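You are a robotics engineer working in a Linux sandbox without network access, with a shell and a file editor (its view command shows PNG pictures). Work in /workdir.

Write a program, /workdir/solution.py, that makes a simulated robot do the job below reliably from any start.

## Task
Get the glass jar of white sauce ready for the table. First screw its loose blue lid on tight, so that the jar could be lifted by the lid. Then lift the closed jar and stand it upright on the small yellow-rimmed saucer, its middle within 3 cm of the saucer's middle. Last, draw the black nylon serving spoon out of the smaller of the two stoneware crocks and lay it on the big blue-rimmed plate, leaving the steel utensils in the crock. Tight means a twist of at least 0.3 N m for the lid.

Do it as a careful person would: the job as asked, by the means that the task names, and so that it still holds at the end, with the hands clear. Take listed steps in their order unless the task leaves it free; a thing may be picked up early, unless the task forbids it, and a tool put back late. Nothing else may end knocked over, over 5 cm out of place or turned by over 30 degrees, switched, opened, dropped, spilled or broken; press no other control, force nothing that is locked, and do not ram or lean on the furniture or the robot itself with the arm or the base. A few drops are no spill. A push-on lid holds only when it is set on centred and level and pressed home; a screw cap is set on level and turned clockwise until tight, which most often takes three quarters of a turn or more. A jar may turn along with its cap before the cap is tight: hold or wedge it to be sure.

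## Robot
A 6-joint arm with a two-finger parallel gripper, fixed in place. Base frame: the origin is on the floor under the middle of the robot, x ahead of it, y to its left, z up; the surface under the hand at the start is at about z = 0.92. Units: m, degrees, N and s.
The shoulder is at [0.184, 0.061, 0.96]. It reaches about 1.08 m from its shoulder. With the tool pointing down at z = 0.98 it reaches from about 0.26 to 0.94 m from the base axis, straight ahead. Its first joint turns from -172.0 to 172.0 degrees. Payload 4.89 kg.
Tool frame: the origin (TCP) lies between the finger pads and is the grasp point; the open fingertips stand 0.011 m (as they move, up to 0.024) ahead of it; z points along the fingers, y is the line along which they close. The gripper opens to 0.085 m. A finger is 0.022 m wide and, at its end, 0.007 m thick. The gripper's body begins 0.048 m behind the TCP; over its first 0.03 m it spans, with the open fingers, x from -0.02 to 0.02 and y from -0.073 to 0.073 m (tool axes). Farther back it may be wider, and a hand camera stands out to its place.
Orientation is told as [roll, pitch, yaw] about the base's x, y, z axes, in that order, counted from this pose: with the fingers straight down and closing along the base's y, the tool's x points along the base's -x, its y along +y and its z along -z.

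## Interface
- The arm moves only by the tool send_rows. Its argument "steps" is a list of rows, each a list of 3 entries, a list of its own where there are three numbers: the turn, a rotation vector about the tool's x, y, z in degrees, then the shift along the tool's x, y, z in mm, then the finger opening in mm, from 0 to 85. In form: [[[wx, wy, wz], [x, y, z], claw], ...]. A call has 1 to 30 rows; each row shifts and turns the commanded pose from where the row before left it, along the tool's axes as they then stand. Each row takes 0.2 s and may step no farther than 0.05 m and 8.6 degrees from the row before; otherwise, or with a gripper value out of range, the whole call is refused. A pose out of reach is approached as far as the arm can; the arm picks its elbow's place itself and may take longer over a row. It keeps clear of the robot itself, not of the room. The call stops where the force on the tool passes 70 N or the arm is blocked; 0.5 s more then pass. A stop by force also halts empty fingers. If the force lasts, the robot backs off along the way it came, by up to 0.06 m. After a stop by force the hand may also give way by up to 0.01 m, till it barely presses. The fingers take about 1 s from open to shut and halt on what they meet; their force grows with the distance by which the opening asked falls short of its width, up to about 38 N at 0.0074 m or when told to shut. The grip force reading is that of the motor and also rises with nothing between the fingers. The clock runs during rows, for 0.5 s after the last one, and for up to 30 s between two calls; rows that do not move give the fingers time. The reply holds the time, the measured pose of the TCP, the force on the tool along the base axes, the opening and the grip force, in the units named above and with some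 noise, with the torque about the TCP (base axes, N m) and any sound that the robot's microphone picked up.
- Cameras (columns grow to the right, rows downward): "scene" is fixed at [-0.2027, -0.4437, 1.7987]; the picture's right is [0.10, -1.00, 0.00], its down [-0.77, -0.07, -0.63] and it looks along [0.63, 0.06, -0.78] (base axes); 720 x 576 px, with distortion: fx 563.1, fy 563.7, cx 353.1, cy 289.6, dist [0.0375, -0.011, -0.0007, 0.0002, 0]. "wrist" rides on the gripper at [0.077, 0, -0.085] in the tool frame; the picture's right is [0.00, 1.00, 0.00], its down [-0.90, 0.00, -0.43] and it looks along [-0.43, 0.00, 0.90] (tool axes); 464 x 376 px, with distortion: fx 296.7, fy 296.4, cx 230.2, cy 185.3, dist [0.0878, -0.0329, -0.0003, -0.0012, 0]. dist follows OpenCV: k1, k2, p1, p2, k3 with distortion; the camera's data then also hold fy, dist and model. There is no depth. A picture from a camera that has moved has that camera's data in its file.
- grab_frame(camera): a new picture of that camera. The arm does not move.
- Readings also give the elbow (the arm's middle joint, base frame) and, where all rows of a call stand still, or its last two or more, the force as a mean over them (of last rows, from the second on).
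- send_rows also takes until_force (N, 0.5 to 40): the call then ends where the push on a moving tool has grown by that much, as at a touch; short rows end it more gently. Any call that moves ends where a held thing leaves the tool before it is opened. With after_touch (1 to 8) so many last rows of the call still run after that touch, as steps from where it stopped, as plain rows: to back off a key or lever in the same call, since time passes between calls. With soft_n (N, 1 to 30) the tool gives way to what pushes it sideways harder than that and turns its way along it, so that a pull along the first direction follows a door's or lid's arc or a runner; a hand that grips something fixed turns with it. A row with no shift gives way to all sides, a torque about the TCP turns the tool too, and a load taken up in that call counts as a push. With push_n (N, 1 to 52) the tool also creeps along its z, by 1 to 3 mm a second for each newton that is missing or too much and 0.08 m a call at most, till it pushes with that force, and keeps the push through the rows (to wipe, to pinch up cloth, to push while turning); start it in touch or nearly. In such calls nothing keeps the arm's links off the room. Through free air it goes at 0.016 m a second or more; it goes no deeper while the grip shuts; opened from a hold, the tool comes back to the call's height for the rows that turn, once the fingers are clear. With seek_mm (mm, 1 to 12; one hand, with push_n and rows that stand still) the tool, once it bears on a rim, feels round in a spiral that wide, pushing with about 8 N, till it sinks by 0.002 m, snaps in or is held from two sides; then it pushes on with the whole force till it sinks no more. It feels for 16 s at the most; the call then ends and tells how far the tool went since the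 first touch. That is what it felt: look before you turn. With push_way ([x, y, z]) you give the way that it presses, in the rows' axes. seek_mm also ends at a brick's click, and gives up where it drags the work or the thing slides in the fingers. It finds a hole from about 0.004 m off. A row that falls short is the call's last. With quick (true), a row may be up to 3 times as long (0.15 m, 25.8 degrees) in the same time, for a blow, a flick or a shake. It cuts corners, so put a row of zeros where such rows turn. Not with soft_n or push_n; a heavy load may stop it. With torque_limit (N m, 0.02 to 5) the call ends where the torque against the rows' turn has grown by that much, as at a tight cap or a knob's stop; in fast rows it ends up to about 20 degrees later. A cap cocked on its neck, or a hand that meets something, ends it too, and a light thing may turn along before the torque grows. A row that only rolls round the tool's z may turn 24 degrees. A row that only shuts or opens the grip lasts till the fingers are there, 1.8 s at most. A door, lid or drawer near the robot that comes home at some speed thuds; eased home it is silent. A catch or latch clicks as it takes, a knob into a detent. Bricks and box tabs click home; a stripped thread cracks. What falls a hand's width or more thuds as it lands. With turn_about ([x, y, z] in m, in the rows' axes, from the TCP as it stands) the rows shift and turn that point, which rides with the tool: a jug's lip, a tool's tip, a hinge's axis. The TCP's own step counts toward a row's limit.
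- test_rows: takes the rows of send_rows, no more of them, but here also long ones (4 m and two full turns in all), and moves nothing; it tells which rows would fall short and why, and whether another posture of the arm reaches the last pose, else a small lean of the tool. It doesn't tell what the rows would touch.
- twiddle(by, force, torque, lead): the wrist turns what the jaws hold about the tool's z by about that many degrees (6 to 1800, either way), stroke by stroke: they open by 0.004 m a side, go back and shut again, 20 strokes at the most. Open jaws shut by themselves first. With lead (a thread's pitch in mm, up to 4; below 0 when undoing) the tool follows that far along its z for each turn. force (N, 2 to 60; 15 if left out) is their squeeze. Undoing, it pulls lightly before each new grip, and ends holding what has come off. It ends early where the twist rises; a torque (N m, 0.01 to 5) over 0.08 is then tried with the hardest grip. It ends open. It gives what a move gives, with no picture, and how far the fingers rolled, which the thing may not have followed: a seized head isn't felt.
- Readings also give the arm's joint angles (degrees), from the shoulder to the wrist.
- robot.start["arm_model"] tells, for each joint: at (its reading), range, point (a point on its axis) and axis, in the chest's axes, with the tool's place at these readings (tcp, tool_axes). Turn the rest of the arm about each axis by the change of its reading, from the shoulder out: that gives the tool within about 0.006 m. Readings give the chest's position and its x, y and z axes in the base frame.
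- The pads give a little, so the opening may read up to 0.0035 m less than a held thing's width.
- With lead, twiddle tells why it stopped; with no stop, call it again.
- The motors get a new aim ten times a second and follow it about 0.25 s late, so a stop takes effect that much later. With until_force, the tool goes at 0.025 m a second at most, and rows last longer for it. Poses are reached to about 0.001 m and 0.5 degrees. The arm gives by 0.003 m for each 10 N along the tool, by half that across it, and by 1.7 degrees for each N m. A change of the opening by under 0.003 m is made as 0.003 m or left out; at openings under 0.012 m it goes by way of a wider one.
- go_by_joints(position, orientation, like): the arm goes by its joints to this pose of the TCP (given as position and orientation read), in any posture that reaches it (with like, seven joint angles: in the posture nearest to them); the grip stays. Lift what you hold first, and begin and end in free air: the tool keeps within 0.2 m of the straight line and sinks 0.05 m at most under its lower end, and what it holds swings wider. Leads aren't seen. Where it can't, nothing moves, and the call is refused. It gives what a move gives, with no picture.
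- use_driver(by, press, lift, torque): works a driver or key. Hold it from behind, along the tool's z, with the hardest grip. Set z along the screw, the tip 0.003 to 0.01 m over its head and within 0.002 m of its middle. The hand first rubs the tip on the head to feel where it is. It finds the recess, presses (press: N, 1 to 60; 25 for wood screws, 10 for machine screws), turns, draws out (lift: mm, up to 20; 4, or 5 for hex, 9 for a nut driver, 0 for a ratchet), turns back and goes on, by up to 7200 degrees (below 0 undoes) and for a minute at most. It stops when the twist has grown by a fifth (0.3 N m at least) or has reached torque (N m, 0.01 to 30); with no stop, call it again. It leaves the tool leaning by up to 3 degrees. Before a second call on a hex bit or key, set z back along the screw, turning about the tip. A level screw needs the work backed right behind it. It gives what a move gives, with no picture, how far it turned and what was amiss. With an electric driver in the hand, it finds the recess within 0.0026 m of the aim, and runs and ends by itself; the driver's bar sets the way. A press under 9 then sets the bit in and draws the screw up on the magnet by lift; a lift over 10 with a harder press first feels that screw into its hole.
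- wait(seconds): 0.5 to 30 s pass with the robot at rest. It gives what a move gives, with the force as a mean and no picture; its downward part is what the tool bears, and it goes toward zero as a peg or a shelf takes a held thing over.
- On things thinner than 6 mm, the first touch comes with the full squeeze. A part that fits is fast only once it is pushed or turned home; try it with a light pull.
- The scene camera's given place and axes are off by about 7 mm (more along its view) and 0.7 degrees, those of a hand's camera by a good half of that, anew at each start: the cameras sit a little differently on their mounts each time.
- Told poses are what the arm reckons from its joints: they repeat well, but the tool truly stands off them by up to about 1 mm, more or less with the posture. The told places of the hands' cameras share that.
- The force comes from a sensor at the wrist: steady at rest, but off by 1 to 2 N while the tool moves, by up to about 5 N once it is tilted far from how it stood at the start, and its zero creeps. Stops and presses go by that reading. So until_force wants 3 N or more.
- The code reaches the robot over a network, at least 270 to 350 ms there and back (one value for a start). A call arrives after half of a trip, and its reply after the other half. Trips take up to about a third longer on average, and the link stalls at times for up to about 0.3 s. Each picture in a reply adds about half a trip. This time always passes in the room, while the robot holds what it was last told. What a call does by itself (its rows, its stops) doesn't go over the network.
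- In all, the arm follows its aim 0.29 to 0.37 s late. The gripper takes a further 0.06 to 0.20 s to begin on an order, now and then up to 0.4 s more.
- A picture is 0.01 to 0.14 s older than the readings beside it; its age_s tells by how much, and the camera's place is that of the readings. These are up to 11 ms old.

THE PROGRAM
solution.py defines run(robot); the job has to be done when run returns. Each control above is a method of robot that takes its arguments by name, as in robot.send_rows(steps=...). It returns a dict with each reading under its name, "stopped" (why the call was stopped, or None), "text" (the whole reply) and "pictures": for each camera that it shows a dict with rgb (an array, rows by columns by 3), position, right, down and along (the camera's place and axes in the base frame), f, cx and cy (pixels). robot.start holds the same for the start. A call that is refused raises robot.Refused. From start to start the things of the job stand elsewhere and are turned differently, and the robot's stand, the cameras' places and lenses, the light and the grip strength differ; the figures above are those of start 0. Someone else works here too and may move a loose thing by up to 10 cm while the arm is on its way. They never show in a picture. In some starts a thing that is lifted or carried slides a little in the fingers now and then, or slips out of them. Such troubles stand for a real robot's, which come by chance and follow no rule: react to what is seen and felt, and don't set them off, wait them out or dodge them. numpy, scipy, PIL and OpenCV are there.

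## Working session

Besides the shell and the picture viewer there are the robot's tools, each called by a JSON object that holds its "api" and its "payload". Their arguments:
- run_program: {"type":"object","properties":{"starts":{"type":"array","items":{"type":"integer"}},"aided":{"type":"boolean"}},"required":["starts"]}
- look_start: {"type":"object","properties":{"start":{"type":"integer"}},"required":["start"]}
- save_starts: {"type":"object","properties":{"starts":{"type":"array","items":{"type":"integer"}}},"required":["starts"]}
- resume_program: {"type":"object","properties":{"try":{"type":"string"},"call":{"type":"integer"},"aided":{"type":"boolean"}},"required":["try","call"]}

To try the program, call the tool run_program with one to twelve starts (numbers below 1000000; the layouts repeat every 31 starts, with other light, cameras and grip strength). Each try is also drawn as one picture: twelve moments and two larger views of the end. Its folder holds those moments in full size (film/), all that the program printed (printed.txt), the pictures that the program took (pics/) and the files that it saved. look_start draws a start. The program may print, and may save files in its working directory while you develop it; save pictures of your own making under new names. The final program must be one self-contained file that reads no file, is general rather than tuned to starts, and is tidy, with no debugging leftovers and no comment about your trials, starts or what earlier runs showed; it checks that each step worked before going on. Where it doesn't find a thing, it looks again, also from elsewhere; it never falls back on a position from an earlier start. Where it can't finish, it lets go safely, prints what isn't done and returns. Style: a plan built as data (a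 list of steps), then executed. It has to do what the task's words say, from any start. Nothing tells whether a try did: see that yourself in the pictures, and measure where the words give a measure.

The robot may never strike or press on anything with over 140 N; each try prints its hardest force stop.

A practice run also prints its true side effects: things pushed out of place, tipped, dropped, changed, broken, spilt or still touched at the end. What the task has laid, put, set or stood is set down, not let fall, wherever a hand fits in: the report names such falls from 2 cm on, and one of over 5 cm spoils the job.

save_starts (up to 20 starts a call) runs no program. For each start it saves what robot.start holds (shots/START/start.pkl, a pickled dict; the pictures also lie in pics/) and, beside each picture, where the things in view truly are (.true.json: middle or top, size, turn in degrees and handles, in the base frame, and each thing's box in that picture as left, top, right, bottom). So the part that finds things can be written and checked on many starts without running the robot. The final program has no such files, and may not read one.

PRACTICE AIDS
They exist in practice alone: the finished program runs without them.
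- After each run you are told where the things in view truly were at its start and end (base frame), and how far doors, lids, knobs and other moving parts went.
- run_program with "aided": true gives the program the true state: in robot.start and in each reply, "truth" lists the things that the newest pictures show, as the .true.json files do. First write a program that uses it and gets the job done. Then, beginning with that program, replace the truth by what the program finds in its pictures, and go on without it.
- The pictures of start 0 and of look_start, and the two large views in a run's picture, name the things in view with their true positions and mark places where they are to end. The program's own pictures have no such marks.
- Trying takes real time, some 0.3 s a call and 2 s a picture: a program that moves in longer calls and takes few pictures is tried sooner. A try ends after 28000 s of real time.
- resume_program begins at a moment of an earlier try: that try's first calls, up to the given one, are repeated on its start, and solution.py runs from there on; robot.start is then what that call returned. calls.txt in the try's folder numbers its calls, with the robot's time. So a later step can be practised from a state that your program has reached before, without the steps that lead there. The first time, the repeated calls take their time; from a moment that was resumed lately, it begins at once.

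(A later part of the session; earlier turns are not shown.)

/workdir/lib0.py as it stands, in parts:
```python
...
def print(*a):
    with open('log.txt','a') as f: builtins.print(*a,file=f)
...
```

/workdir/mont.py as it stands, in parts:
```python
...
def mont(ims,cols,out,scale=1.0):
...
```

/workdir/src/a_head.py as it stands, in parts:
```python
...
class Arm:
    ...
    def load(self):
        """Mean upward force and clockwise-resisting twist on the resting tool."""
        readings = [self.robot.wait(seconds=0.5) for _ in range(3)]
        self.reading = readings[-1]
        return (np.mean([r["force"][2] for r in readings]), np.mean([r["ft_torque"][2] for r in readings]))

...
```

```bash
cd /workdir; ls; ls src runs | head -80; cat src/a_head.py
```

```text
aided.py
geo.py
lib0.py
mont.py
pics
runs
shots
solution.py
sq.sh
src
start0
v
runs:
002_start17
003_start17
004_start17
005_start17
006_start1
007_start0
007_start2
007_start3
007_start5
007_start8
007_start9
008_start8
009_start8

src:
a_head.py
"""Screw the lid on the sauce jar, stand the jar on the saucer, lay the black spoon on the plate.

All lengths are in metres and all angles in degrees, in the robot's base frame unless a name says
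otherwise. The job is the list PLAN at the end of the file; run() works through it.
"""
from collections import Counter, namedtuple

import cv2
import numpy as np
from scipy.ndimage import map_coordinates
from scipy.optimize import least_squares
from scipy.spatial.transform import Rotation

# ---------------------------------------------------------------- the things and the hand

COUNTER_Z = 0.92
LID_RADIUS, LID_HEIGHT = 0.0303, 0.014
JAR_RADIUS, JAR_HEIGHT, CLOSED_JAR_HEIGHT = 0.038, 0.158, 0.162
LID_RESTING_HEIGHT = 0.165              # top of a lid that sits on the neck, not yet screwed down
SAUCER_FLOOR, PLATE_FLOOR = 0.007, 0.010
SPOON_LENGTH = 0.338
BOWL_HALF = np.array([0.044, 0.0265, 0.0045])   # half length, width and thickness of the spoon's bowl
NECK = 0.055                            # the spoon is held this far from the middle of its bowl
SMALL_CROCK_HEIGHT = 0.191
UTENSIL_TOP = COUNTER_Z + 0.35          # nothing in the crocks reaches higher
WALL_GAP = 0.085                        # the crocks' middles stand at least this far before the wall
MUGS_Z = COUNTER_Z + 0.46               # mugs hang over the crocks from this height on

OPEN, SHUT = 85, 0                      # finger openings, mm
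PALM = 0.0475                           # the open hand bears on a lid this far behind the TCP
CAMERA_PLACE = np.array([0.077, 0.0, -0.085])
CAMERA_AXES = np.column_stack([[0, 1, 0], [-0.9035, 0, -0.4287], [-0.4287, 0, 0.9035]])
WORK_POSTURE = [-45, -5, 0, 80, 75, 90, 0]      # elbow up, wrist down, roll in mid range
TRAVEL_Z = COUNTER_Z + 0.225            # the hand and a held lid pass over the jar at this height
SURVEY_Z = COUNTER_Z + 0.41

TIGHT = 0.45                            # N m; the 0.3 that is asked for, with a margin
PALM_PUSH = 46                          # N; keeps the jar from turning along up to about 0.55 N m

UP = np.array([0.0, 0.0, 1.0])


class Setback(Exception):
    """A step did not work. `resume` names the step to go back to (default: the same one)."""

    def __init__(self, message, resume=None):
        super().__init__(message)
        self.resume = resume


# ---------------------------------------------------------------- geometry

Pose = namedtuple("Pose", "p R")        # place of the TCP; the tool's axes as columns
TOOL_DOWN = np.diag([-1.0, 1.0, -1.0])


def unit(v):
    v = np.asarray(v, float)
    return v / np.linalg.norm(v)


def turn(axis, degrees):
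    return cv2.Rodrigues(unit(axis) * np.radians(degrees))[0]


def angle_between(R1, R2):
    return np.degrees(Rotation.from_matrix(R1.T @ R2).magnitude())


def at(xy, z):
    return np.array([xy[0], xy[1], z], float)


def heading(degrees):
    return np.array([np.cos(np.radians(degrees)), np.sin(np.radians(degrees)), 0.0])


def bearing(v):
    return np.degrees(np.arctan2(v[1], v[0]))


def gap(a, b):
    """Level distance between two places."""
    return float(np.hypot(a[0] - b[0], a[1] - b[1]))


def basis(first, towards):
    """Right-handed axes: the first as given, the second as near to `towards` as it can be."""
    x = unit(first)
    y = unit(towards - x * (x @ towards))
    return np.column_stack([x, y, np.cross(x, y)])


def tool_axes(z, x_towards):
    return basis(z, x_towards)[:, [1, 2, 0]]


def down(side):
    """Fingers straight down, with the hand's camera on the bearing `side`."""
    return tool_axes(-UP, heading(side))


def shifted(pose, shift):
    return Pose(pose.p + shift, pose.R)


def camera_at(place, R):
    return Pose(place - R @ CAMERA_PLACE, R)


def camera_over(xy, z, side, lean=10, roll=0):
    """The hand's camera straight above a place; the lean brings that place well into its picture."""
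    return camera_at(at(xy, z), down(side) @ turn([0, 1, 0], -lean) @ turn([1, 0, 0], roll))


def camera_facing(place, target):
    """The hand's camera aimed at a target, hanging under the hand."""
    along, lower, right = basis(target - place, UP).T
    axes = np.column_stack([-right, lower, along])
    return camera_at(place, Rotation.from_matrix(axes @ CAMERA_AXES.T).as_matrix())


def line(start, goal, step=0.04, swing=8.0, long_way=False):
    """Poses on a straight way to the goal, each at most `step` and `swing` from the one before."""
    rotation = Rotation.from_matrix(start.R.T @ goal.R).as_rotvec()
    if long_way:
        rotation = rotation * (1 - 2 * np.pi / max(np.linalg.norm(rotation), 1e-6))
    shift = goal.p - start.p
    count = int(max(1, np.ceil(np.linalg.norm(shift) / step),
                    np.ceil(np.degrees(np.linalg.norm(rotation)) / swing)))
    return [Pose(start.p + shift * k / count, start.R @ cv2.Rodrigues(rotation * k / count)[0])
            for k in range(1, count + 1)]


def polyline(poses, **pace):
    return [pose for a, b in zip(poses, poses[1:]) for pose in line(a, b, **pace)]


def beads(a, b, count, radius):
    """Balls (x, y, z, radius) along a rod."""
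    return np.column_stack([np.linspace(a, b, count), np.full(count, radius)])


def placed(balls, pose):
    return np.column_stack([balls[:, :3] @ pose.R.T + pose.p, balls[:, 3]])


# ---------------------------------------------------------------- the arm

def fingertips(opening):
    """How far the fingertips stand ahead of the TCP at this opening (m)."""
    return float(np.interp(opening, [0, 0.02, 0.042, 0.06, 0.07, 0.085],
                           [0.024, 0.024, 0.022, 0.0187, 0.016, 0.011]))


def hand_balls(opening):
    """The hand and its camera as balls in the tool frame."""
    half = opening / 2
    finger = [(0, half + 0.004, 0.008, 0.012), (0, half + 0.012, -0.025, 0.018),
              (0, 0.04 + 0.3 * half, -0.065, 0.022)]
    body = [(0, 0, -0.09, 0.04), (0, 0, -0.14, 0.045), (0, 0, -0.19, 0.045),
            (0.082, 0, -0.097, 0.028), (0.06, 0, -0.118, 0.02)]
    return np.array(finger + [(x, -y, z, r) for x, y, z, r in finger] + body)


class Linkage:
    """The arm's kinematics, to foresee reach, joint limits and where the links will be."""

    def __init__(self, start):
        model = start["arm_model"]
        origin, axes = np.array(start["chest position"]), np.array(start["chest axes"]).T
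        self.zero = np.array(model["at"])
        self.low, self.high = np.array(model["range"]).T
        self.points = np.array(model["point"]) @ axes.T + origin
        self.axes = np.array(model["axis"]) @ axes.T
        self.tool = Pose(axes @ model["tcp"] + origin, axes @ np.array(model["tool_axes"]).T)
        self.foot = at(self.points[0], 0)

    def forward(self, joints):
        """The tool's pose, and a point and the direction of each joint's axis."""
        R, t, points, axes = np.eye(3), np.zeros(3), [], []
        for point, axis, angle in zip(self.points, self.axes, np.radians(joints - self.zero)):
            points.append(R @ point + t)
            axes.append(R @ axis)
            Q = cv2.Rodrigues(axes[-1] * angle)[0]
            R, t = Q @ R, Q @ (t - points[-1]) + points[-1]
        return Pose(R @ self.tool.p + t, R @ self.tool.R), np.array(points), np.array(axes)

    def inverse(self, pose, joints):
        """Joint angles for the pose, near the given ones; None where it is not well within reach."""
        joints = np.array(joints, float)
        for _ in range(40):
            now, points, axes = self.forward(joints)
            error = np.r_[pose.p - now.p, 0.3 * Rotation.from_matrix(pose.R @ now.R.T).as_rotvec()]
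            if np.linalg.norm(error) < 1e-3:
                margin = np.array([3, 3, -1, 10, 3, 3, 6])
                inside = np.all((joints > self.low + margin) & (joints < self.high - margin))
                return joints if inside and 15 < joints[5] < 165 else None
            J = np.vstack([np.cross(axes, now.p - points).T, 0.3 * axes.T])
            change = J.T @ np.linalg.solve(J @ J.T + 1e-4 * np.eye(6), error)
            joints += np.degrees(change) / max(1.0, np.abs(change).max() / 0.3)
        return None

    def balls(self, joints):
        """The column and long links, and the wrist, as balls."""
        _, points, axes = self.forward(np.array(joints, float))
        shoulder, elbow, wrist1, wrist2, wrist3 = points[2:]
        across = axes[1]
        links = np.vstack([beads(points[0] - 0.15 * UP, points[0], 3, 0.08),
                           beads(shoulder, elbow, 9, 0.062),
                           beads(elbow - 0.13 * across, wrist1, 9, 0.05)])
        wrist = np.vstack([beads(wrist1 - 0.02 * across, wrist2, 4, 0.05), beads(wrist2, wrist3, 3, 0.05)])
        return links, wrist


class Arm:
    """Sends poses to the robot as rows and keeps track of the commanded pose and the readings."""

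    def __init__(self, robot):
        self.robot = robot
        self.linkage = Linkage(robot.start)
        self.reading = robot.start
        self.aim = self.pose
        self.opening = round(min(OPEN, 1000 * self.width))

    @property
    def pose(self):
        R = Rotation.from_euler("xyz", self.reading["orientation"], degrees=True).as_matrix()
        return Pose(np.array(self.reading["position"]), R @ TOOL_DOWN)

    @property
    def joints(self):
        return np.array(self.reading["joint angles"])

    @property
    def width(self):
        return self.reading["gripper_width"]

    def _call(self, rows, aim, **options):
        self.reading = self.robot.send_rows(steps=rows, **options)
        pose = self.pose
        stopped = self.reading["stopped"]
        near = np.linalg.norm(pose.p - aim.p) < 0.002 and not stopped and "push_n" not in options
        self.aim = Pose(aim.p if near else pose.p, aim.R if angle_between(aim.R, pose.R) < 0.9 else pose.R)
        if stopped and "left the tool" in stopped:
            raise Setback("the held thing slipped out of the fingers")
        return stopped

    def send(self, poses, **options):
        """Go through the poses; gives the reason where the robot stopped short of the last."""
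        for first in range(0, len(poses), 30):
            rows, last = [], self.aim
            for pose in poses[first:first + 30]:
                rotation = Rotation.from_matrix(last.R.T @ pose.R).as_rotvec(degrees=True)
                shift = 1000 * last.R.T @ (pose.p - last.p)
                rows.append([rotation.tolist(), shift.tolist(), self.opening])
                last = pose
            stopped = self._call(rows, last, **options)
            if stopped:
                return stopped
        return None

    def follow(self, poses):
        stopped = self.send(poses)
        if stopped or np.linalg.norm(self.pose.p - poses[-1].p) > 0.008:
            raise Setback(f"the arm did not get where it was sent ({stopped or 'it fell short'})")

    def go(self, goal, **pace):
        self.follow(line(self.aim, goal, **pace))

    def settle(self, goal, **pace):
        """Go to the goal and take out what the servos leave over."""
        self.go(goal, **pace)
        for _ in range(2):
            miss = goal.p - self.pose.p
            if np.linalg.norm(miss) < 0.0005:
                break
            self.aim = Pose(self.pose.p, self.aim.R)
            self.go(goal)

    def feel(self, shift, force, step=0.003):
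        """Move by at most `shift` until something pushes back; tells whether it did."""
        return bool(self.send(line(self.aim, shifted(self.aim, shift), step), until_force=force))

    def press(self, push, degrees=0.0, rows=6, **options):
        """Push along the tool's z while rolling round it (clockwise, seen from above)."""
        aim = Pose(self.aim.p, self.aim.R @ turn(UP, degrees))
        return self._call([[[0, 0, degrees / rows], [0, 0, 0], self.opening]] * rows, aim, push_n=push, **options)

    def fingers(self, opening):
        self.opening = opening
        self._call([[[0, 0, 0], [0, 0, 0], opening]], self.aim)

    def load(self):
        """Mean upward force and clockwise-resisting twist on the resting tool."""
        readings = [self.robot.wait(seconds=0.5) for _ in range(3)]
        self.reading = readings[-1]
        return (np.mean([r["force"][2] for r in readings]), np.mean([r["ft_torque"][2] for r in readings]))

    def change_posture(self, goal, joints):
        angles = Rotation.from_matrix(goal.R @ TOOL_DOWN).as_euler("xyz", degrees=True)
        self.reading = self.robot.go_by_joints(position=goal.p.tolist(), orientation=angles.tolist(),
                                               like=[float(j) for j in joints])
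        self.aim = self.pose
```

```bash
cd /workdir; cat geo.py; cat mont.py; cat lib0.py; cat aided.py; cat sq.sh
```

```text
import numpy as np, cv2, json, pickle
from lib0 import *
def loadpic(path):
    d=json.load(open(path.replace('.png','.json')))
    d={k:(np.array(v) if isinstance(v,list) else v) for k,v in d.items()}
    d['rgb']=cv2.imread(path)[:,:,::-1].copy();return d
def Kd(c): return np.array([[c['f'],0,c['cx']],[0,c['fy'],c['cy']],[0,0,1]]),np.array(c['dist'],float)
def CR(c): return np.column_stack([c['right'],c['down'],c['along']])
def proj(c,P):
    P=np.atleast_2d(P);K,D=Kd(c);X=(P-c['position'])@CR(c)
    return cv2.projectPoints(X.astype(float),np.zeros(3),np.zeros(3),K,D)[0][:,0]
def ray(c,px):
    K,D=Kd(c);q=cv2.undistortPoints(np.array(px,float).reshape(-1,1,2),K,D)[:,0]
    return np.column_stack([q,np.ones(len(q))])@CR(c).T
def tri(obs):
    A=np.zeros((3,3));b=np.zeros(3)
    for c,px in obs:
        d=unit(ray(c,px)[0]);M=np.eye(3)-np.outer(d,d);A+=M;b+=M@c['position']
    return np.linalg.solve(A,b)
class Kin:
    def __init__(s,start):
        m=start['arm_model'];s.m=m;s.o=np.array(start['chest position']);s.at=np.array(m['at']);s.rng=np.array(m['range'])
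        s.pt=np.array(m['point'])+s.o;s.ax=np.array(m['axis']);s.tcp=np.array(m['tcp'])+s.o;s.R=np.array(m['tool_axes']).T
    def fk(s,q):
        R=np.eye(3);t=np.zeros(3);P=[];A=[]
        for i in range(7):
            p=R@s.pt[i]+t;a=R@s.ax[i];P.append(p);A.append(a)
            Q=Rot.from_rotvec(a*np.radians(q[i]-s.at[i])).as_matrix();R=Q@R;t=Q@(t-p)+p
        return R@s.tcp+t,R@s.R,np.array(P),np.array(A)
    def ik(s,p,R,q):
        q=np.array(q,float)
        for it in range(100):
            p1,R1,P,A=s.fk(q);e=np.r_[p-p1,0.3*Rot.from_matrix(R@R1.T).as_rotvec()]
            if np.linalg.norm(e)<2e-4:return q,True
            J=np.vstack([np.cross(A,p1-P).T,0.3*A.T]);dq=J.T@np.linalg.solve(J@J.T+1e-4*np.eye(6),e)
            q+=np.degrees(dq)/max(1,np.abs(dq).max()/0.2)
        return q,False
import sys,cv2,numpy as np
def mont(ims,cols,out,scale=1.0):
    ims=[cv2.resize(i,None,fx=scale,fy=scale,interpolation=cv2.INTER_AREA if scale<1 else cv2.INTER_CUBIC) for i in ims]
    h=max(i.shape[0] for i in ims);w=max(i.shape[1] for i in ims)
    rows=(len(ims)+cols-1)//cols
    M=np.zeros((rows*h,cols*w,3),np.uint8)
    for k,i in enumerate(ims):
        r,c=divmod(k,cols);M[r*h:r*h+i.shape[0],c*w:c*w+i.shape[1]]=i
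    cv2.imwrite(out,M)
import numpy as np, cv2
from scipy.spatial.transform import Rotation as Rot
import builtins
def print(*a):
    with open('log.txt','a') as f: builtins.print(*a,file=f)
R0=np.diag([-1.,1.,-1.])
def unit(v):
    v=np.asarray(v,float);return v/np.linalg.norm(v)
def pose(r): return np.array(r['position']),Rot.from_euler('xyz',r['orientation'],degrees=True).as_matrix()@R0
def down(yaw): return Rot.from_euler('z',yaw,degrees=True).as_matrix()@R0
def frame(z,xh):
    z=unit(z);x=unit(np.asarray(xh,float)-z*np.dot(xh,z));return np.column_stack([x,np.cross(z,x),z])
CAMP=np.array([0.077,0,-0.085]);CAMR=np.column_stack([[0,1,0],[-0.9035,0,-0.4287],[-0.4287,0,0.9035]])
def look(campos,target,up):
    a=unit(np.asarray(target)-campos);d=-np.asarray(up,float);d=unit(d-a*(d@a));C=np.column_stack([np.cross(d,a),d,a])
    R=C@CAMR.T;R=Rot.from_matrix(R).as_matrix();return np.asarray(campos)-R@CAMP,R
class Arm:
    def __init__(s,robot):
        s.robot=robot;s.r=robot.start;s.claw=85;s.p,s.R=pose(s.r)
    def rows(s,p,R,step=0.04,turn=8,claw=None):
        if claw is not None:s.claw=claw
        p0,R0_=s.p,s.R
        w=Rot.from_matrix(R0_.T@R).as_rotvec()
        n=int(max(1,np.ceil(np.linalg.norm(p-p0)/step),np.ceil(np.degrees(np.linalg.norm(w))/turn)))
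        out=[]
        for i in range(n):
            Ri=R0_@Rot.from_rotvec(w*i/n).as_matrix()
            out.append([list(map(float,np.degrees(w)/n)),list(map(float,Ri.T@(p-p0)/n*1000)),float(s.claw)])
        return out
    def send(s,rows,**k):
        for i in range(0,len(rows),30):
            s.r=s.robot.send_rows(steps=rows[i:i+30],**k)
            if s.r['stopped']:break
        s.p,s.R=pose(s.r);return s.r
    def go(s,p,R,step=0.04,turn=8,claw=None,**k):
        p=np.asarray(p,float)
        r=s.send(s.rows(p,R,step,turn,claw),**k)
        s.log('go')
        return r
    def log(s,tag=''):
        r=s.r;print(tag,'t',r['time'],'p',r['position'],'o',r['orientation'],'F',r['force'],'T',r['ft_torque'],'w',r['gripper_width'],r['grasp_force'],'j7',r['joint angles'][6],*[l[:150] for l in r['text'].split('\n') if l.split(':')[0] not in ('time','position','orientation','force','ft_torque','gripper_width','grasp_force','joint angles','elbow','chest position','chest axes',"joints allow a turn about the tool's z of")])
    def grip(s,c):
        s.claw=c;s.send([[[0,0,0],[0,0,0],c]]);s.log('grip')
    def roll(s,deg,n,**k):
        s.send([[[0,0,deg/n],[0,0,0],s.claw]]*n,**k);s.log('roll')
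    def yaw_for(s,p,j7):
        d=np.array(p[:2])-[0.06,0];return np.degrees(np.arctan2(d[1],d[0])-np.arcsin(0.133/np.linalg.norm(d)))-j7
    def truth(s):
        T={}
        for t in s.robot.grab_frame(camera='scene')['truth']: T.setdefault(t['name'],t)
        j=T.get('jar of pasta sauce');l=T.get('lid')
        if j and l:print('    jar',j['centre'],j['yaw'],j['tilt'],'lid',l['centre'],l['tilt'],'rel',(l['yaw']-j['yaw'])%360)
        return T
def rot(axis,deg): return Rot.from_rotvec(unit(axis)*np.radians(deg)).as_matrix()
def run(robot):
    a=Arm(robot)
    T={}
    def upd(tr):
        seen=set()
        for t in tr:
            if t['name'] in seen or t['name'] not in ('lid','saucer','dinner plate','serving spoon','jar of pasta sauce'): continue
            seen.add(t['name'])
            if t['name'] in T and np.linalg.norm(np.subtract(T[t['name']]['centre'],t['centre']))>0.004: print('   moved',t['name'],T[t['name']]['centre'],t['centre'],t['yaw'],t['tilt'])
            T[t['name']]=t
    def see(cam='wrist'): upd(robot.grab_frame(camera=cam)['truth'])
    def P(n): return np.array(T[n]['centre'])
    upd(robot.start['truth'])
    JAR='jar of pasta sauce'
    a.go(np.r_[a.p[:2],1.3],a.R)
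    for p in ([0.25,-0.55,1.3],[0.45,-0.3,1.3]):
        a.go(p,down(-45));see()
    for z in (1.15,1.0,1.0):
        L=P('lid');R=down(a.yaw_for(L,0));a.go([L[0],L[1],z],R);see()
    L=P('lid')
    a.go([L[0],L[1],0.9405],R,claw=74,step=0.02);a.grip(0);see()
    a.go([L[0],L[1],1.15],R,step=0.02);see()
    for i in range(2):
        J=P(JAR);R=down(a.yaw_for(J,-150))
        a.go(np.r_[J[:2],1.15]-0.06*R[:,0],R);see()
    J=P(JAR)
    a.go(np.r_[J[:2],1.105],R);see()
    a.go(np.r_[J[:2],1.07],R,until_force=4,step=0.002)
    a.roll(200,20,push_n=8,torque_limit=0.2);a.roll(0,6,push_n=30)
    for i in range(6):
        a.roll(15,5,push_n=30)
    a.truth()
    a.roll(0,8,push_n=2);a.grip(85);a.go(a.p+[0,0,0.03],a.R);see()
    J=P(JAR);R=down(a.yaw_for(J,0))
    a.go(np.r_[J[:2],1.13],R);see();J=P(JAR);a.go(np.r_[J[:2],1.085],R);a.grip(0)
    a.go(np.r_[J[:2],1.125],R,step=0.01);a.roll(0,3);see()
    for i in range(2):
        S=P('saucer');a.go(np.r_[S[:2],1.125],R,step=0.015);see('scene')
    a.go(np.r_[S[:2],1.07],R,until_force=4,step=0.003);a.grip(85);a.go(np.r_[S[:2],1.28],R);see()
    sp=P('serving spoon');ax=unit([-0.302,-0.360,0.883]);w=unit([0.766,-0.643,0]);m=np.cross(w,ax);m*=np.sign(m[2])
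    n=unit([1,-1,0]);u=unit([1,1,0]);tgt=sp+ax*0.09
    for off,h,d in [(-0.04,0.09,0.27),(-0.2,0.09,0.22)]:
        p,R=look(tgt-n*d+u*off+[0,0,h],tgt,[0,0,-1]);a.go(p,R);see()
    g=np.radians(35);z=np.cos(g)*w-np.sin(g)*ax;R=frame(z,-ax);G=sp+0.07*ax;p=G-0.010*z
    a.go(p-0.09*z,R,claw=40);see();a.go(p,R,step=0.01,until_force=5);see();a.grip(0);see()
    at,wt,gt=R.T@ax,R.T@w,R.T@(G-p)
    rim=sp+0.036*ax+0.003*m
    for s,tilt in ((0.06,0),(0.12,6),(0.18,14),(0.235,22)):
        Q=rot(np.cross(w,ax),tilt);a.go(rim+Q@((0.034+s)*ax)-Q@R@gt,Q@R,step=0.012)
    see('scene');see()
    a.go(a.p-0.03*u-0.1*n,a.R,step=0.02)
    D=P('dinner plate');d=unit(u+0.3*n)
    def lay(d,rho):
        av=unit(d+[0,0,0.05]);wv=rot(av,rho)@unit(np.array([0,0,-1.])+av*av[2])
        return np.column_stack([av,wv,np.cross(av,wv)])@np.column_stack([at,wt,np.cross(at,wt)]).T
    R=lay(d,25)
    a.go(np.r_[(a.p-0.2*n)[:2],1.3],lay(unit(n-0.5*u),25),step=0.02,turn=5);a.go(np.r_[(a.p+0.15*u)[:2],1.22],R,step=0.02,turn=5);see('scene')
    for zz in (1.15,1.03):
        D=P('dinner plate');a.go(np.r_[(D+0.035*d)[:2],zz]-R@gt,R,step=0.02);see()
    a.go(np.r_[(D+0.035*d)[:2],0.94]-R@gt,R,step=0.003,until_force=3);see();see('scene')
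    if a.p[2]>1.0: return
    for c in (14,22,32):
        a.grip(c);see()
    a.go(a.p-0.06*R[:,2],R,step=0.005);see();see('scene')
    a.go(a.p+[0,0,0.15],R);see()
sed -E 's/ o \[[^]]*\]//; s/ j7 [-0-9.]*//; s/stopped in row [0-9]*: the force on the tool changed.*/TOUCH/; s/mean force.*//; s/ T \[[^,]*, [^,]*, ([^]]*)\]/ Tz \1/; s/jar of pasta sauce/jar/' | cut -c1-200
```

View /workdir/start0/pics/000_scene.png

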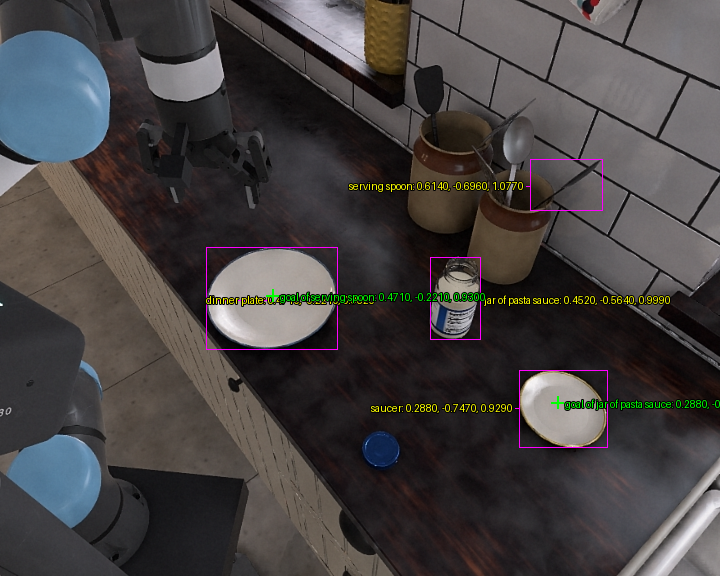

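```bash
cd /workdir; ls v; ls runs/007_start3 runs/007_start3/pics | head -100; cat runs/007_start3/pics/*1_wrist.json | head -60; python3 -c "
import pickle
s=pickle.load(open('shots/3/start.pkl','rb'))
print(s.keys()); print({k:(v if k!='rgb' else v.shape) for k,v in s['pictures']['wrist'].items()})
"; cat shots/3/pics/*scene.true.json | head -c 2500
```

```text
a.png
m0.png
m1.png
m2.png
m3.png
runs/007_start3:
calls.txt
film
film.png
pics
printed.txt
solution.py

runs/007_start3/pics:
000_scene.json
000_scene.png
000_wrist.json
000_wrist.png
003_wrist.json
003_wrist.png
006_wrist.json
006_wrist.png
008_wrist.json
008_wrist.png
011_wrist.json
011_wrist.png
013_wrist.json
013_wrist.png
017_wrist.json
017_wrist.png
019_wrist.json
019_wrist.png
022_wrist.json
022_wrist.png
024_wrist.json
024_wrist.png
026_wrist.json
026_wrist.png
040_scene.json
040_scene.png
045_wrist.json
045_wrist.png
048_wrist.json
048_wrist.png
054_wrist.json
054_wrist.png
057_scene.json
057_scene.png
059_scene.json
059_scene.png
064_wrist.json
064_wrist.png
067_wrist.json
067_wrist.png
069_wrist.json
069_wrist.png
072_wrist.json
072_wrist.png
075_wrist.json
075_wrist.png
077_wrist.json
077_wrist.png
083_scene.json
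083_scene.png
084_wrist.json
084_wrist.png
089_scene.json
089_scene.png
091_wrist.json
091_wrist.png
094_wrist.json
094_wrist.png
096_wrist.json
096_wrist.png
097_scene.json
097_scene.png
099_wrist.json
099_wrist.png
101_wrist.json
101_wrist.png
103_wrist.json
103_wrist.png
106_wrist.json
106_wrist.png
107_scene.json
107_scene.png
109_wrist.json
109_wrist.png
{"position": [0.217, -0.2647, 1.0836], "right": [0.9952, 0.098, 0.004], "down": [0.0869, -0.8996, 0.428], "along": [0.0455, -0.4256, -0.9038], "f": 296.7, "cx": 230.2, "cy": 185.3, "fy": 296.4, "dist": [0.0878, -0.0329, -0.0003, -0.0012, 0], "model": "radial", "age_s": 0.034}{"position": [0.5593, -0.2335, 1.2569], "right": [-0.4506, 0.7892, 0.4173], "down": [0.8394, 0.5337, -0.103], "along": [-0.304, 0.3039, -0.903], "f": 296.7, "cx": 230.2, "cy": 185.3, "fy": 296.4, "dist": [0.0878, -0.0329, -0.0003, -0.0012, 0], "model": "radial", "age_s": 0.052}{"position": [0.5598, -0.2354, 1.0832], "right": [-0.448, 0.7866, 0.425], "down": [0.8408, 0.5323, -0.0988], "along": [-0.304, 0.3131, -0.8998], "f": 296.7, "cx": 230.2, "cy": 185.3, "fy": 296.4, "dist": [0.0878, -0.0329, -0.0003, -0.0012, 0], "model": "radial", "age_s": 0.022}dict_keys(['stopped', 'text', 'time', 'position', 'orientation', 'force', 'ft_torque', 'gripper_width', 'grasp_force', 'joint angles', 'elbow', 'chest position', 'chest axes', 'pictures', 'arm_model'])
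{'position': array([-0.0247, -0.4716,  1.2894]), 'right': array([ 4.0e-04,  1.0e+00, -2.3e-03]), 'down': array([9.026e-01, 7.000e-04, 4.306e-01]), 'along': array([ 0.4306, -0.0023, -0.9026]), 'f': 296.7, 'cx': 230.2, 'cy': 185.3, 'fy': 296.4, 'dist': array([ 0.0878, -0.0329, -0.0003, -0.0012,  0.    ]), 'model': 'radial', 'age_s': 0.039, 'rgb': (376, 464, 3)}
{"time_s": 0.0, "things": [{"name": "jar of pasta sauce", "centre": [0.333, -0.466, 0.999], "size": [0.076, 0.076, 0.158], "yaw": -122.0, "tilt": 0, "foot_top_z": [0.92, 1.078], "box": [384, 250, 438, 364]}, {"name": "saucer", "centre": [0.132, -0.674, 0.929], "size": [0.14, 0.14, 0.019], "yaw": 73.0, "tilt": 0, "foot_top_z": [0.92, 0.939], "box": [488, 410, 616, 484]}, {"name": "serving spoon", "centre": [0.614, -0.626, 1.077], "size": [0.338, 0.053, 0.009], "yaw": -130.0, "tilt": 62, "foot_top_z": [0.926, 1.228], "handles": [[0.647, -0.586, 0.981]], "box": [541, 135, 587, 202]}, {"name": "dinner plate", "centre": [0.518, -0.199, 0.932], "size": [0.25, 0.25, 0.024], "yaw": 51.0, "tilt": 0, "foot_top_z": [0.92, 0.944], "box": [227, 262, 359, 309]}, {"name": "lid", "centre": [0.225, -0.341, 0.927], "size": [0.061, 0.06, 0.014], "yaw": 135.0, "tilt": 0, "foot_top_z": [0.92, 0.934], "box": [287, 357, 329, 386]}]}
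```

```bash
cd /workdir; cat > tab.py <<'E'
import json,glob,pickle,numpy as np
for s in range(20):
    T={}
    for f in glob.glob(f'shots/{s}/pics/*.true.json'):
        for t in json.load(open(f))['things']: T.setdefault(t['name'],t)
    st=pickle.load(open(f'shots/{s}/start.pkl','rb'))
    c=st['pictures']['scene'];aim=c['position']+c['along']*(0.92-c['position'][2])/c['along'][2]
    def rb(p): 
        d=np.array(p[:2])-[0.06,0];return '%4.2f/%4.0f'%(np.hypot(*d),np.degrees(np.arctan2(d[1],d[0])))
    print(s,' | '.join(n[:5]+' '+(rb(T[n]['centre']) if n in T else '   --    ') for n in ['lid','jar of pasta sauce','saucer','dinner plate','serving spoon']),'| aim',rb(aim),'tcp',rb(st['position']),'%.2f'%st['position'][2],'yaw',st['orientation'][2],'j7',st['joint angles'][6], 'cam',np.round(c['position'],2))
E
python3 tab.py
```

```text
0 lid    --     | jar o 0.69/ -55 | sauce 0.78/ -73 | dinne 0.47/ -28 | servi 0.89/ -51 | aim 0.59/ -40 tcp 0.34/ -41 1.32 yaw 0.0 j7 -63.8 cam [-0.2  -0.44  1.8 ]
1 lid 0.46/ -51 | jar o 0.62/ -46 | sauce 0.57/ -72 | dinne 0.64/ -19 | servi 0.94/ -48 | aim 0.58/ -34 tcp 0.45/ -47 1.23 yaw 0.0 j7 -64.1 cam [ 0.07 -0.8   1.84]
2 lid 0.49/ -79 | jar o 0.64/ -58 | sauce 0.76/ -82 | dinne 0.50/ -27 | servi 0.89/ -48 | aim 0.51/ -62 tcp 0.57/-105 1.20 yaw 0.0 j7 61.7 cam [ 1.07 -0.07  1.59]
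3 lid 0.38/ -64 | jar o 0.54/ -60 | sauce 0.68/ -84 | dinne 0.50/ -23 | servi 0.84/ -48 | aim 0.59/ -28 tcp 0.47/ -91 1.21 yaw 0.0 j7 -107.4 cam [-0.53 -0.64  1.36]
4 lid    --     | jar o 0.70/ -64 | sauce 0.81/ -76 | dinne 0.60/ -42 | servi 0.94/ -48 | aim 0.47/ -73 tcp 0.47/  17 1.23 yaw 0.0 j7 0.3 cam [1.16 0.04 1.71]
5 lid 0.49/ -66 | jar o 0.73/ -55 | sauce 0.71/ -76 | dinne 0.60/ -27 | servi 0.94/ -48 | aim 0.65/ -60 tcp 0.46/ -33 1.25 yaw 0.0 j7 -50.3 cam [0.85 0.21 1.62]
6 lid    --     | jar o 0.54/ -44 | sauce 0.53/ -76 | dinne 0.50/ -16 | servi 0.88/ -45 | aim 0.50/ -37 tcp 0.33/ -19 1.33 yaw 0.0 j7 -42.6 cam [-0.13 -0.5   1.81]
7 lid 0.36/ -42 | jar o 0.57/ -51 | sauce 0.70/ -62 | dinne 0.59/  -9 | servi 0.83/ -45 | aim 0.68/ -27 tcp 0.42/ -23 1.24 yaw 0.0 j7 -41.9 cam [-0.22 -0.34  1.67]
8 lid 0.37/ -57 | jar o 0.55/ -62 | sauce 0.56/ -91 | dinne 0.54/ -17 | servi 0.84/ -48 | aim 0.53/ -60 tcp 0.47/ -34 1.25 yaw 0.0 j7 -50.9 cam [0.84 0.26 1.67]
9 lid 0.42/ -56 | jar o 0.60/ -41 | sauce 0.53/ -86 | dinne 0.58/ -20 | servi 0.89/ -48 | aim 0.55/ -55 tcp 0.34/ -41 1.29 yaw 0.0 j7 -64.3 cam [0.78 0.31 1.66]
10 lid 0.52/ -64 | jar o 0.69/ -56 | sauce 0.72/ -76 | dinne 0.60/ -38 | servi 0.93/ -45 | aim 0.58/ -47 tcp 0.46/ -75 1.21 yaw 0.0 j7 -92.1 cam [-0.17 -0.67  1.78]
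11 lid 0.43/ -63 | jar o 0.62/ -47 | sauce 0.78/ -67 | dinne 0.55/ -20 | servi 0.88/ -45 | aim 0.54/ -51 tcp 0.44/ -59 1.32 yaw 0.0 j7 -77.2 cam [ 0.87 -0.04  1.82]
12 lid 0.53/ -70 | jar o 0.45/ -59 | sauce 0.71/ -80 | dinne 0.54/ -28 | servi 0.89/ -48 | aim 0.58/ -65 tcp 0.42/ -60 1.26 yaw 0.0 j7 -78.7 cam [1.26 0.23 1.77]
13 lid 0.42/ -61 | jar o 0.67/ -53 | sauce 0.67/ -68 | dinne 0.63/ -24 | servi 0.88/ -45 | aim 0.67/ -31 tcp 0.34/ -32 1.31 yaw 0.0 j7 -55.6 cam [-0.21 -0.44  1.71]
14 lid 0.52/ -84 | jar o 0.67/ -61 | sauce 0.63/ -90 | dinne 0.54/ -31 | servi 0.89/ -48 | aim 0.63/ -64 tcp 0.49/-100 1.25 yaw 0.0 j7 -116.1 cam [0.85 0.14 1.65]
15 lid 0.38/ -66 | jar o 0.54/ -46 | sauce 0.61/ -88 | dinne 0.51/ -23 | servi 0.84/ -52 | aim 0.51/ -50 tcp 0.44/ -61 1.32 yaw -0.1 j7 -78.6 cam [-0.61 -0.49  1.98]
16 lid 0.42/ -59 | jar o 0.68/ -52 | sauce 0.70/ -76 | dinne 0.57/ -22 | servi 0.89/ -48 | aim 0.54/ -37 tcp 0.41/ -72 1.25 yaw 0.0 j7 -90.9 cam [-0.41 -0.97  1.92]
17 lid 0.36/ -55 | jar o 0.51/ -66 | sauce 0.75/ -76 | dinne 0.55/ -16 | servi 0.84/ -48 | aim 0.70/ -39 tcp 0.51/ -41 1.26 yaw 0.0 j7 -56.1 cam [-0.71 -0.4   1.8 ]
18 lid 0.50/ -65 | jar o 0.62/ -61 | sauce 0.70/ -75 | dinne 0.46/ -28 | servi 0.88/ -45 | aim 0.55/ -44 tcp 0.42/ -70 1.21 yaw 0.0 j7 -88.4 cam [-0.08 -0.77  1.83]
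19 lid 0.36/ -56 | jar o 0.47/ -58 | sauce 0.66/ -74 | dinne 0.42/ -25 | servi 0.84/ -48 | aim 0.48/ -40 tcp 0.43/ -51 1.32 yaw -0.1 j7 -69.2 cam [-0.15 -0.7   1.78]
```

```bash
cd /workdir; python3 -c "
import cv2,glob
from mont import mont
f=sorted(glob.glob('runs/007_start3/pics/*wrist.png'))[:20]
mont([cv2.imread(x) for x in f],5,'v/a.png',0.8)
print([x[-13:-10] for x in f])
"
```

```text
['000', '003', '006', '008', '011', '013', '017', '019', '022', '024', '026', '045', '048', '054', '064', '067', '069', '072', '075', '077']
```

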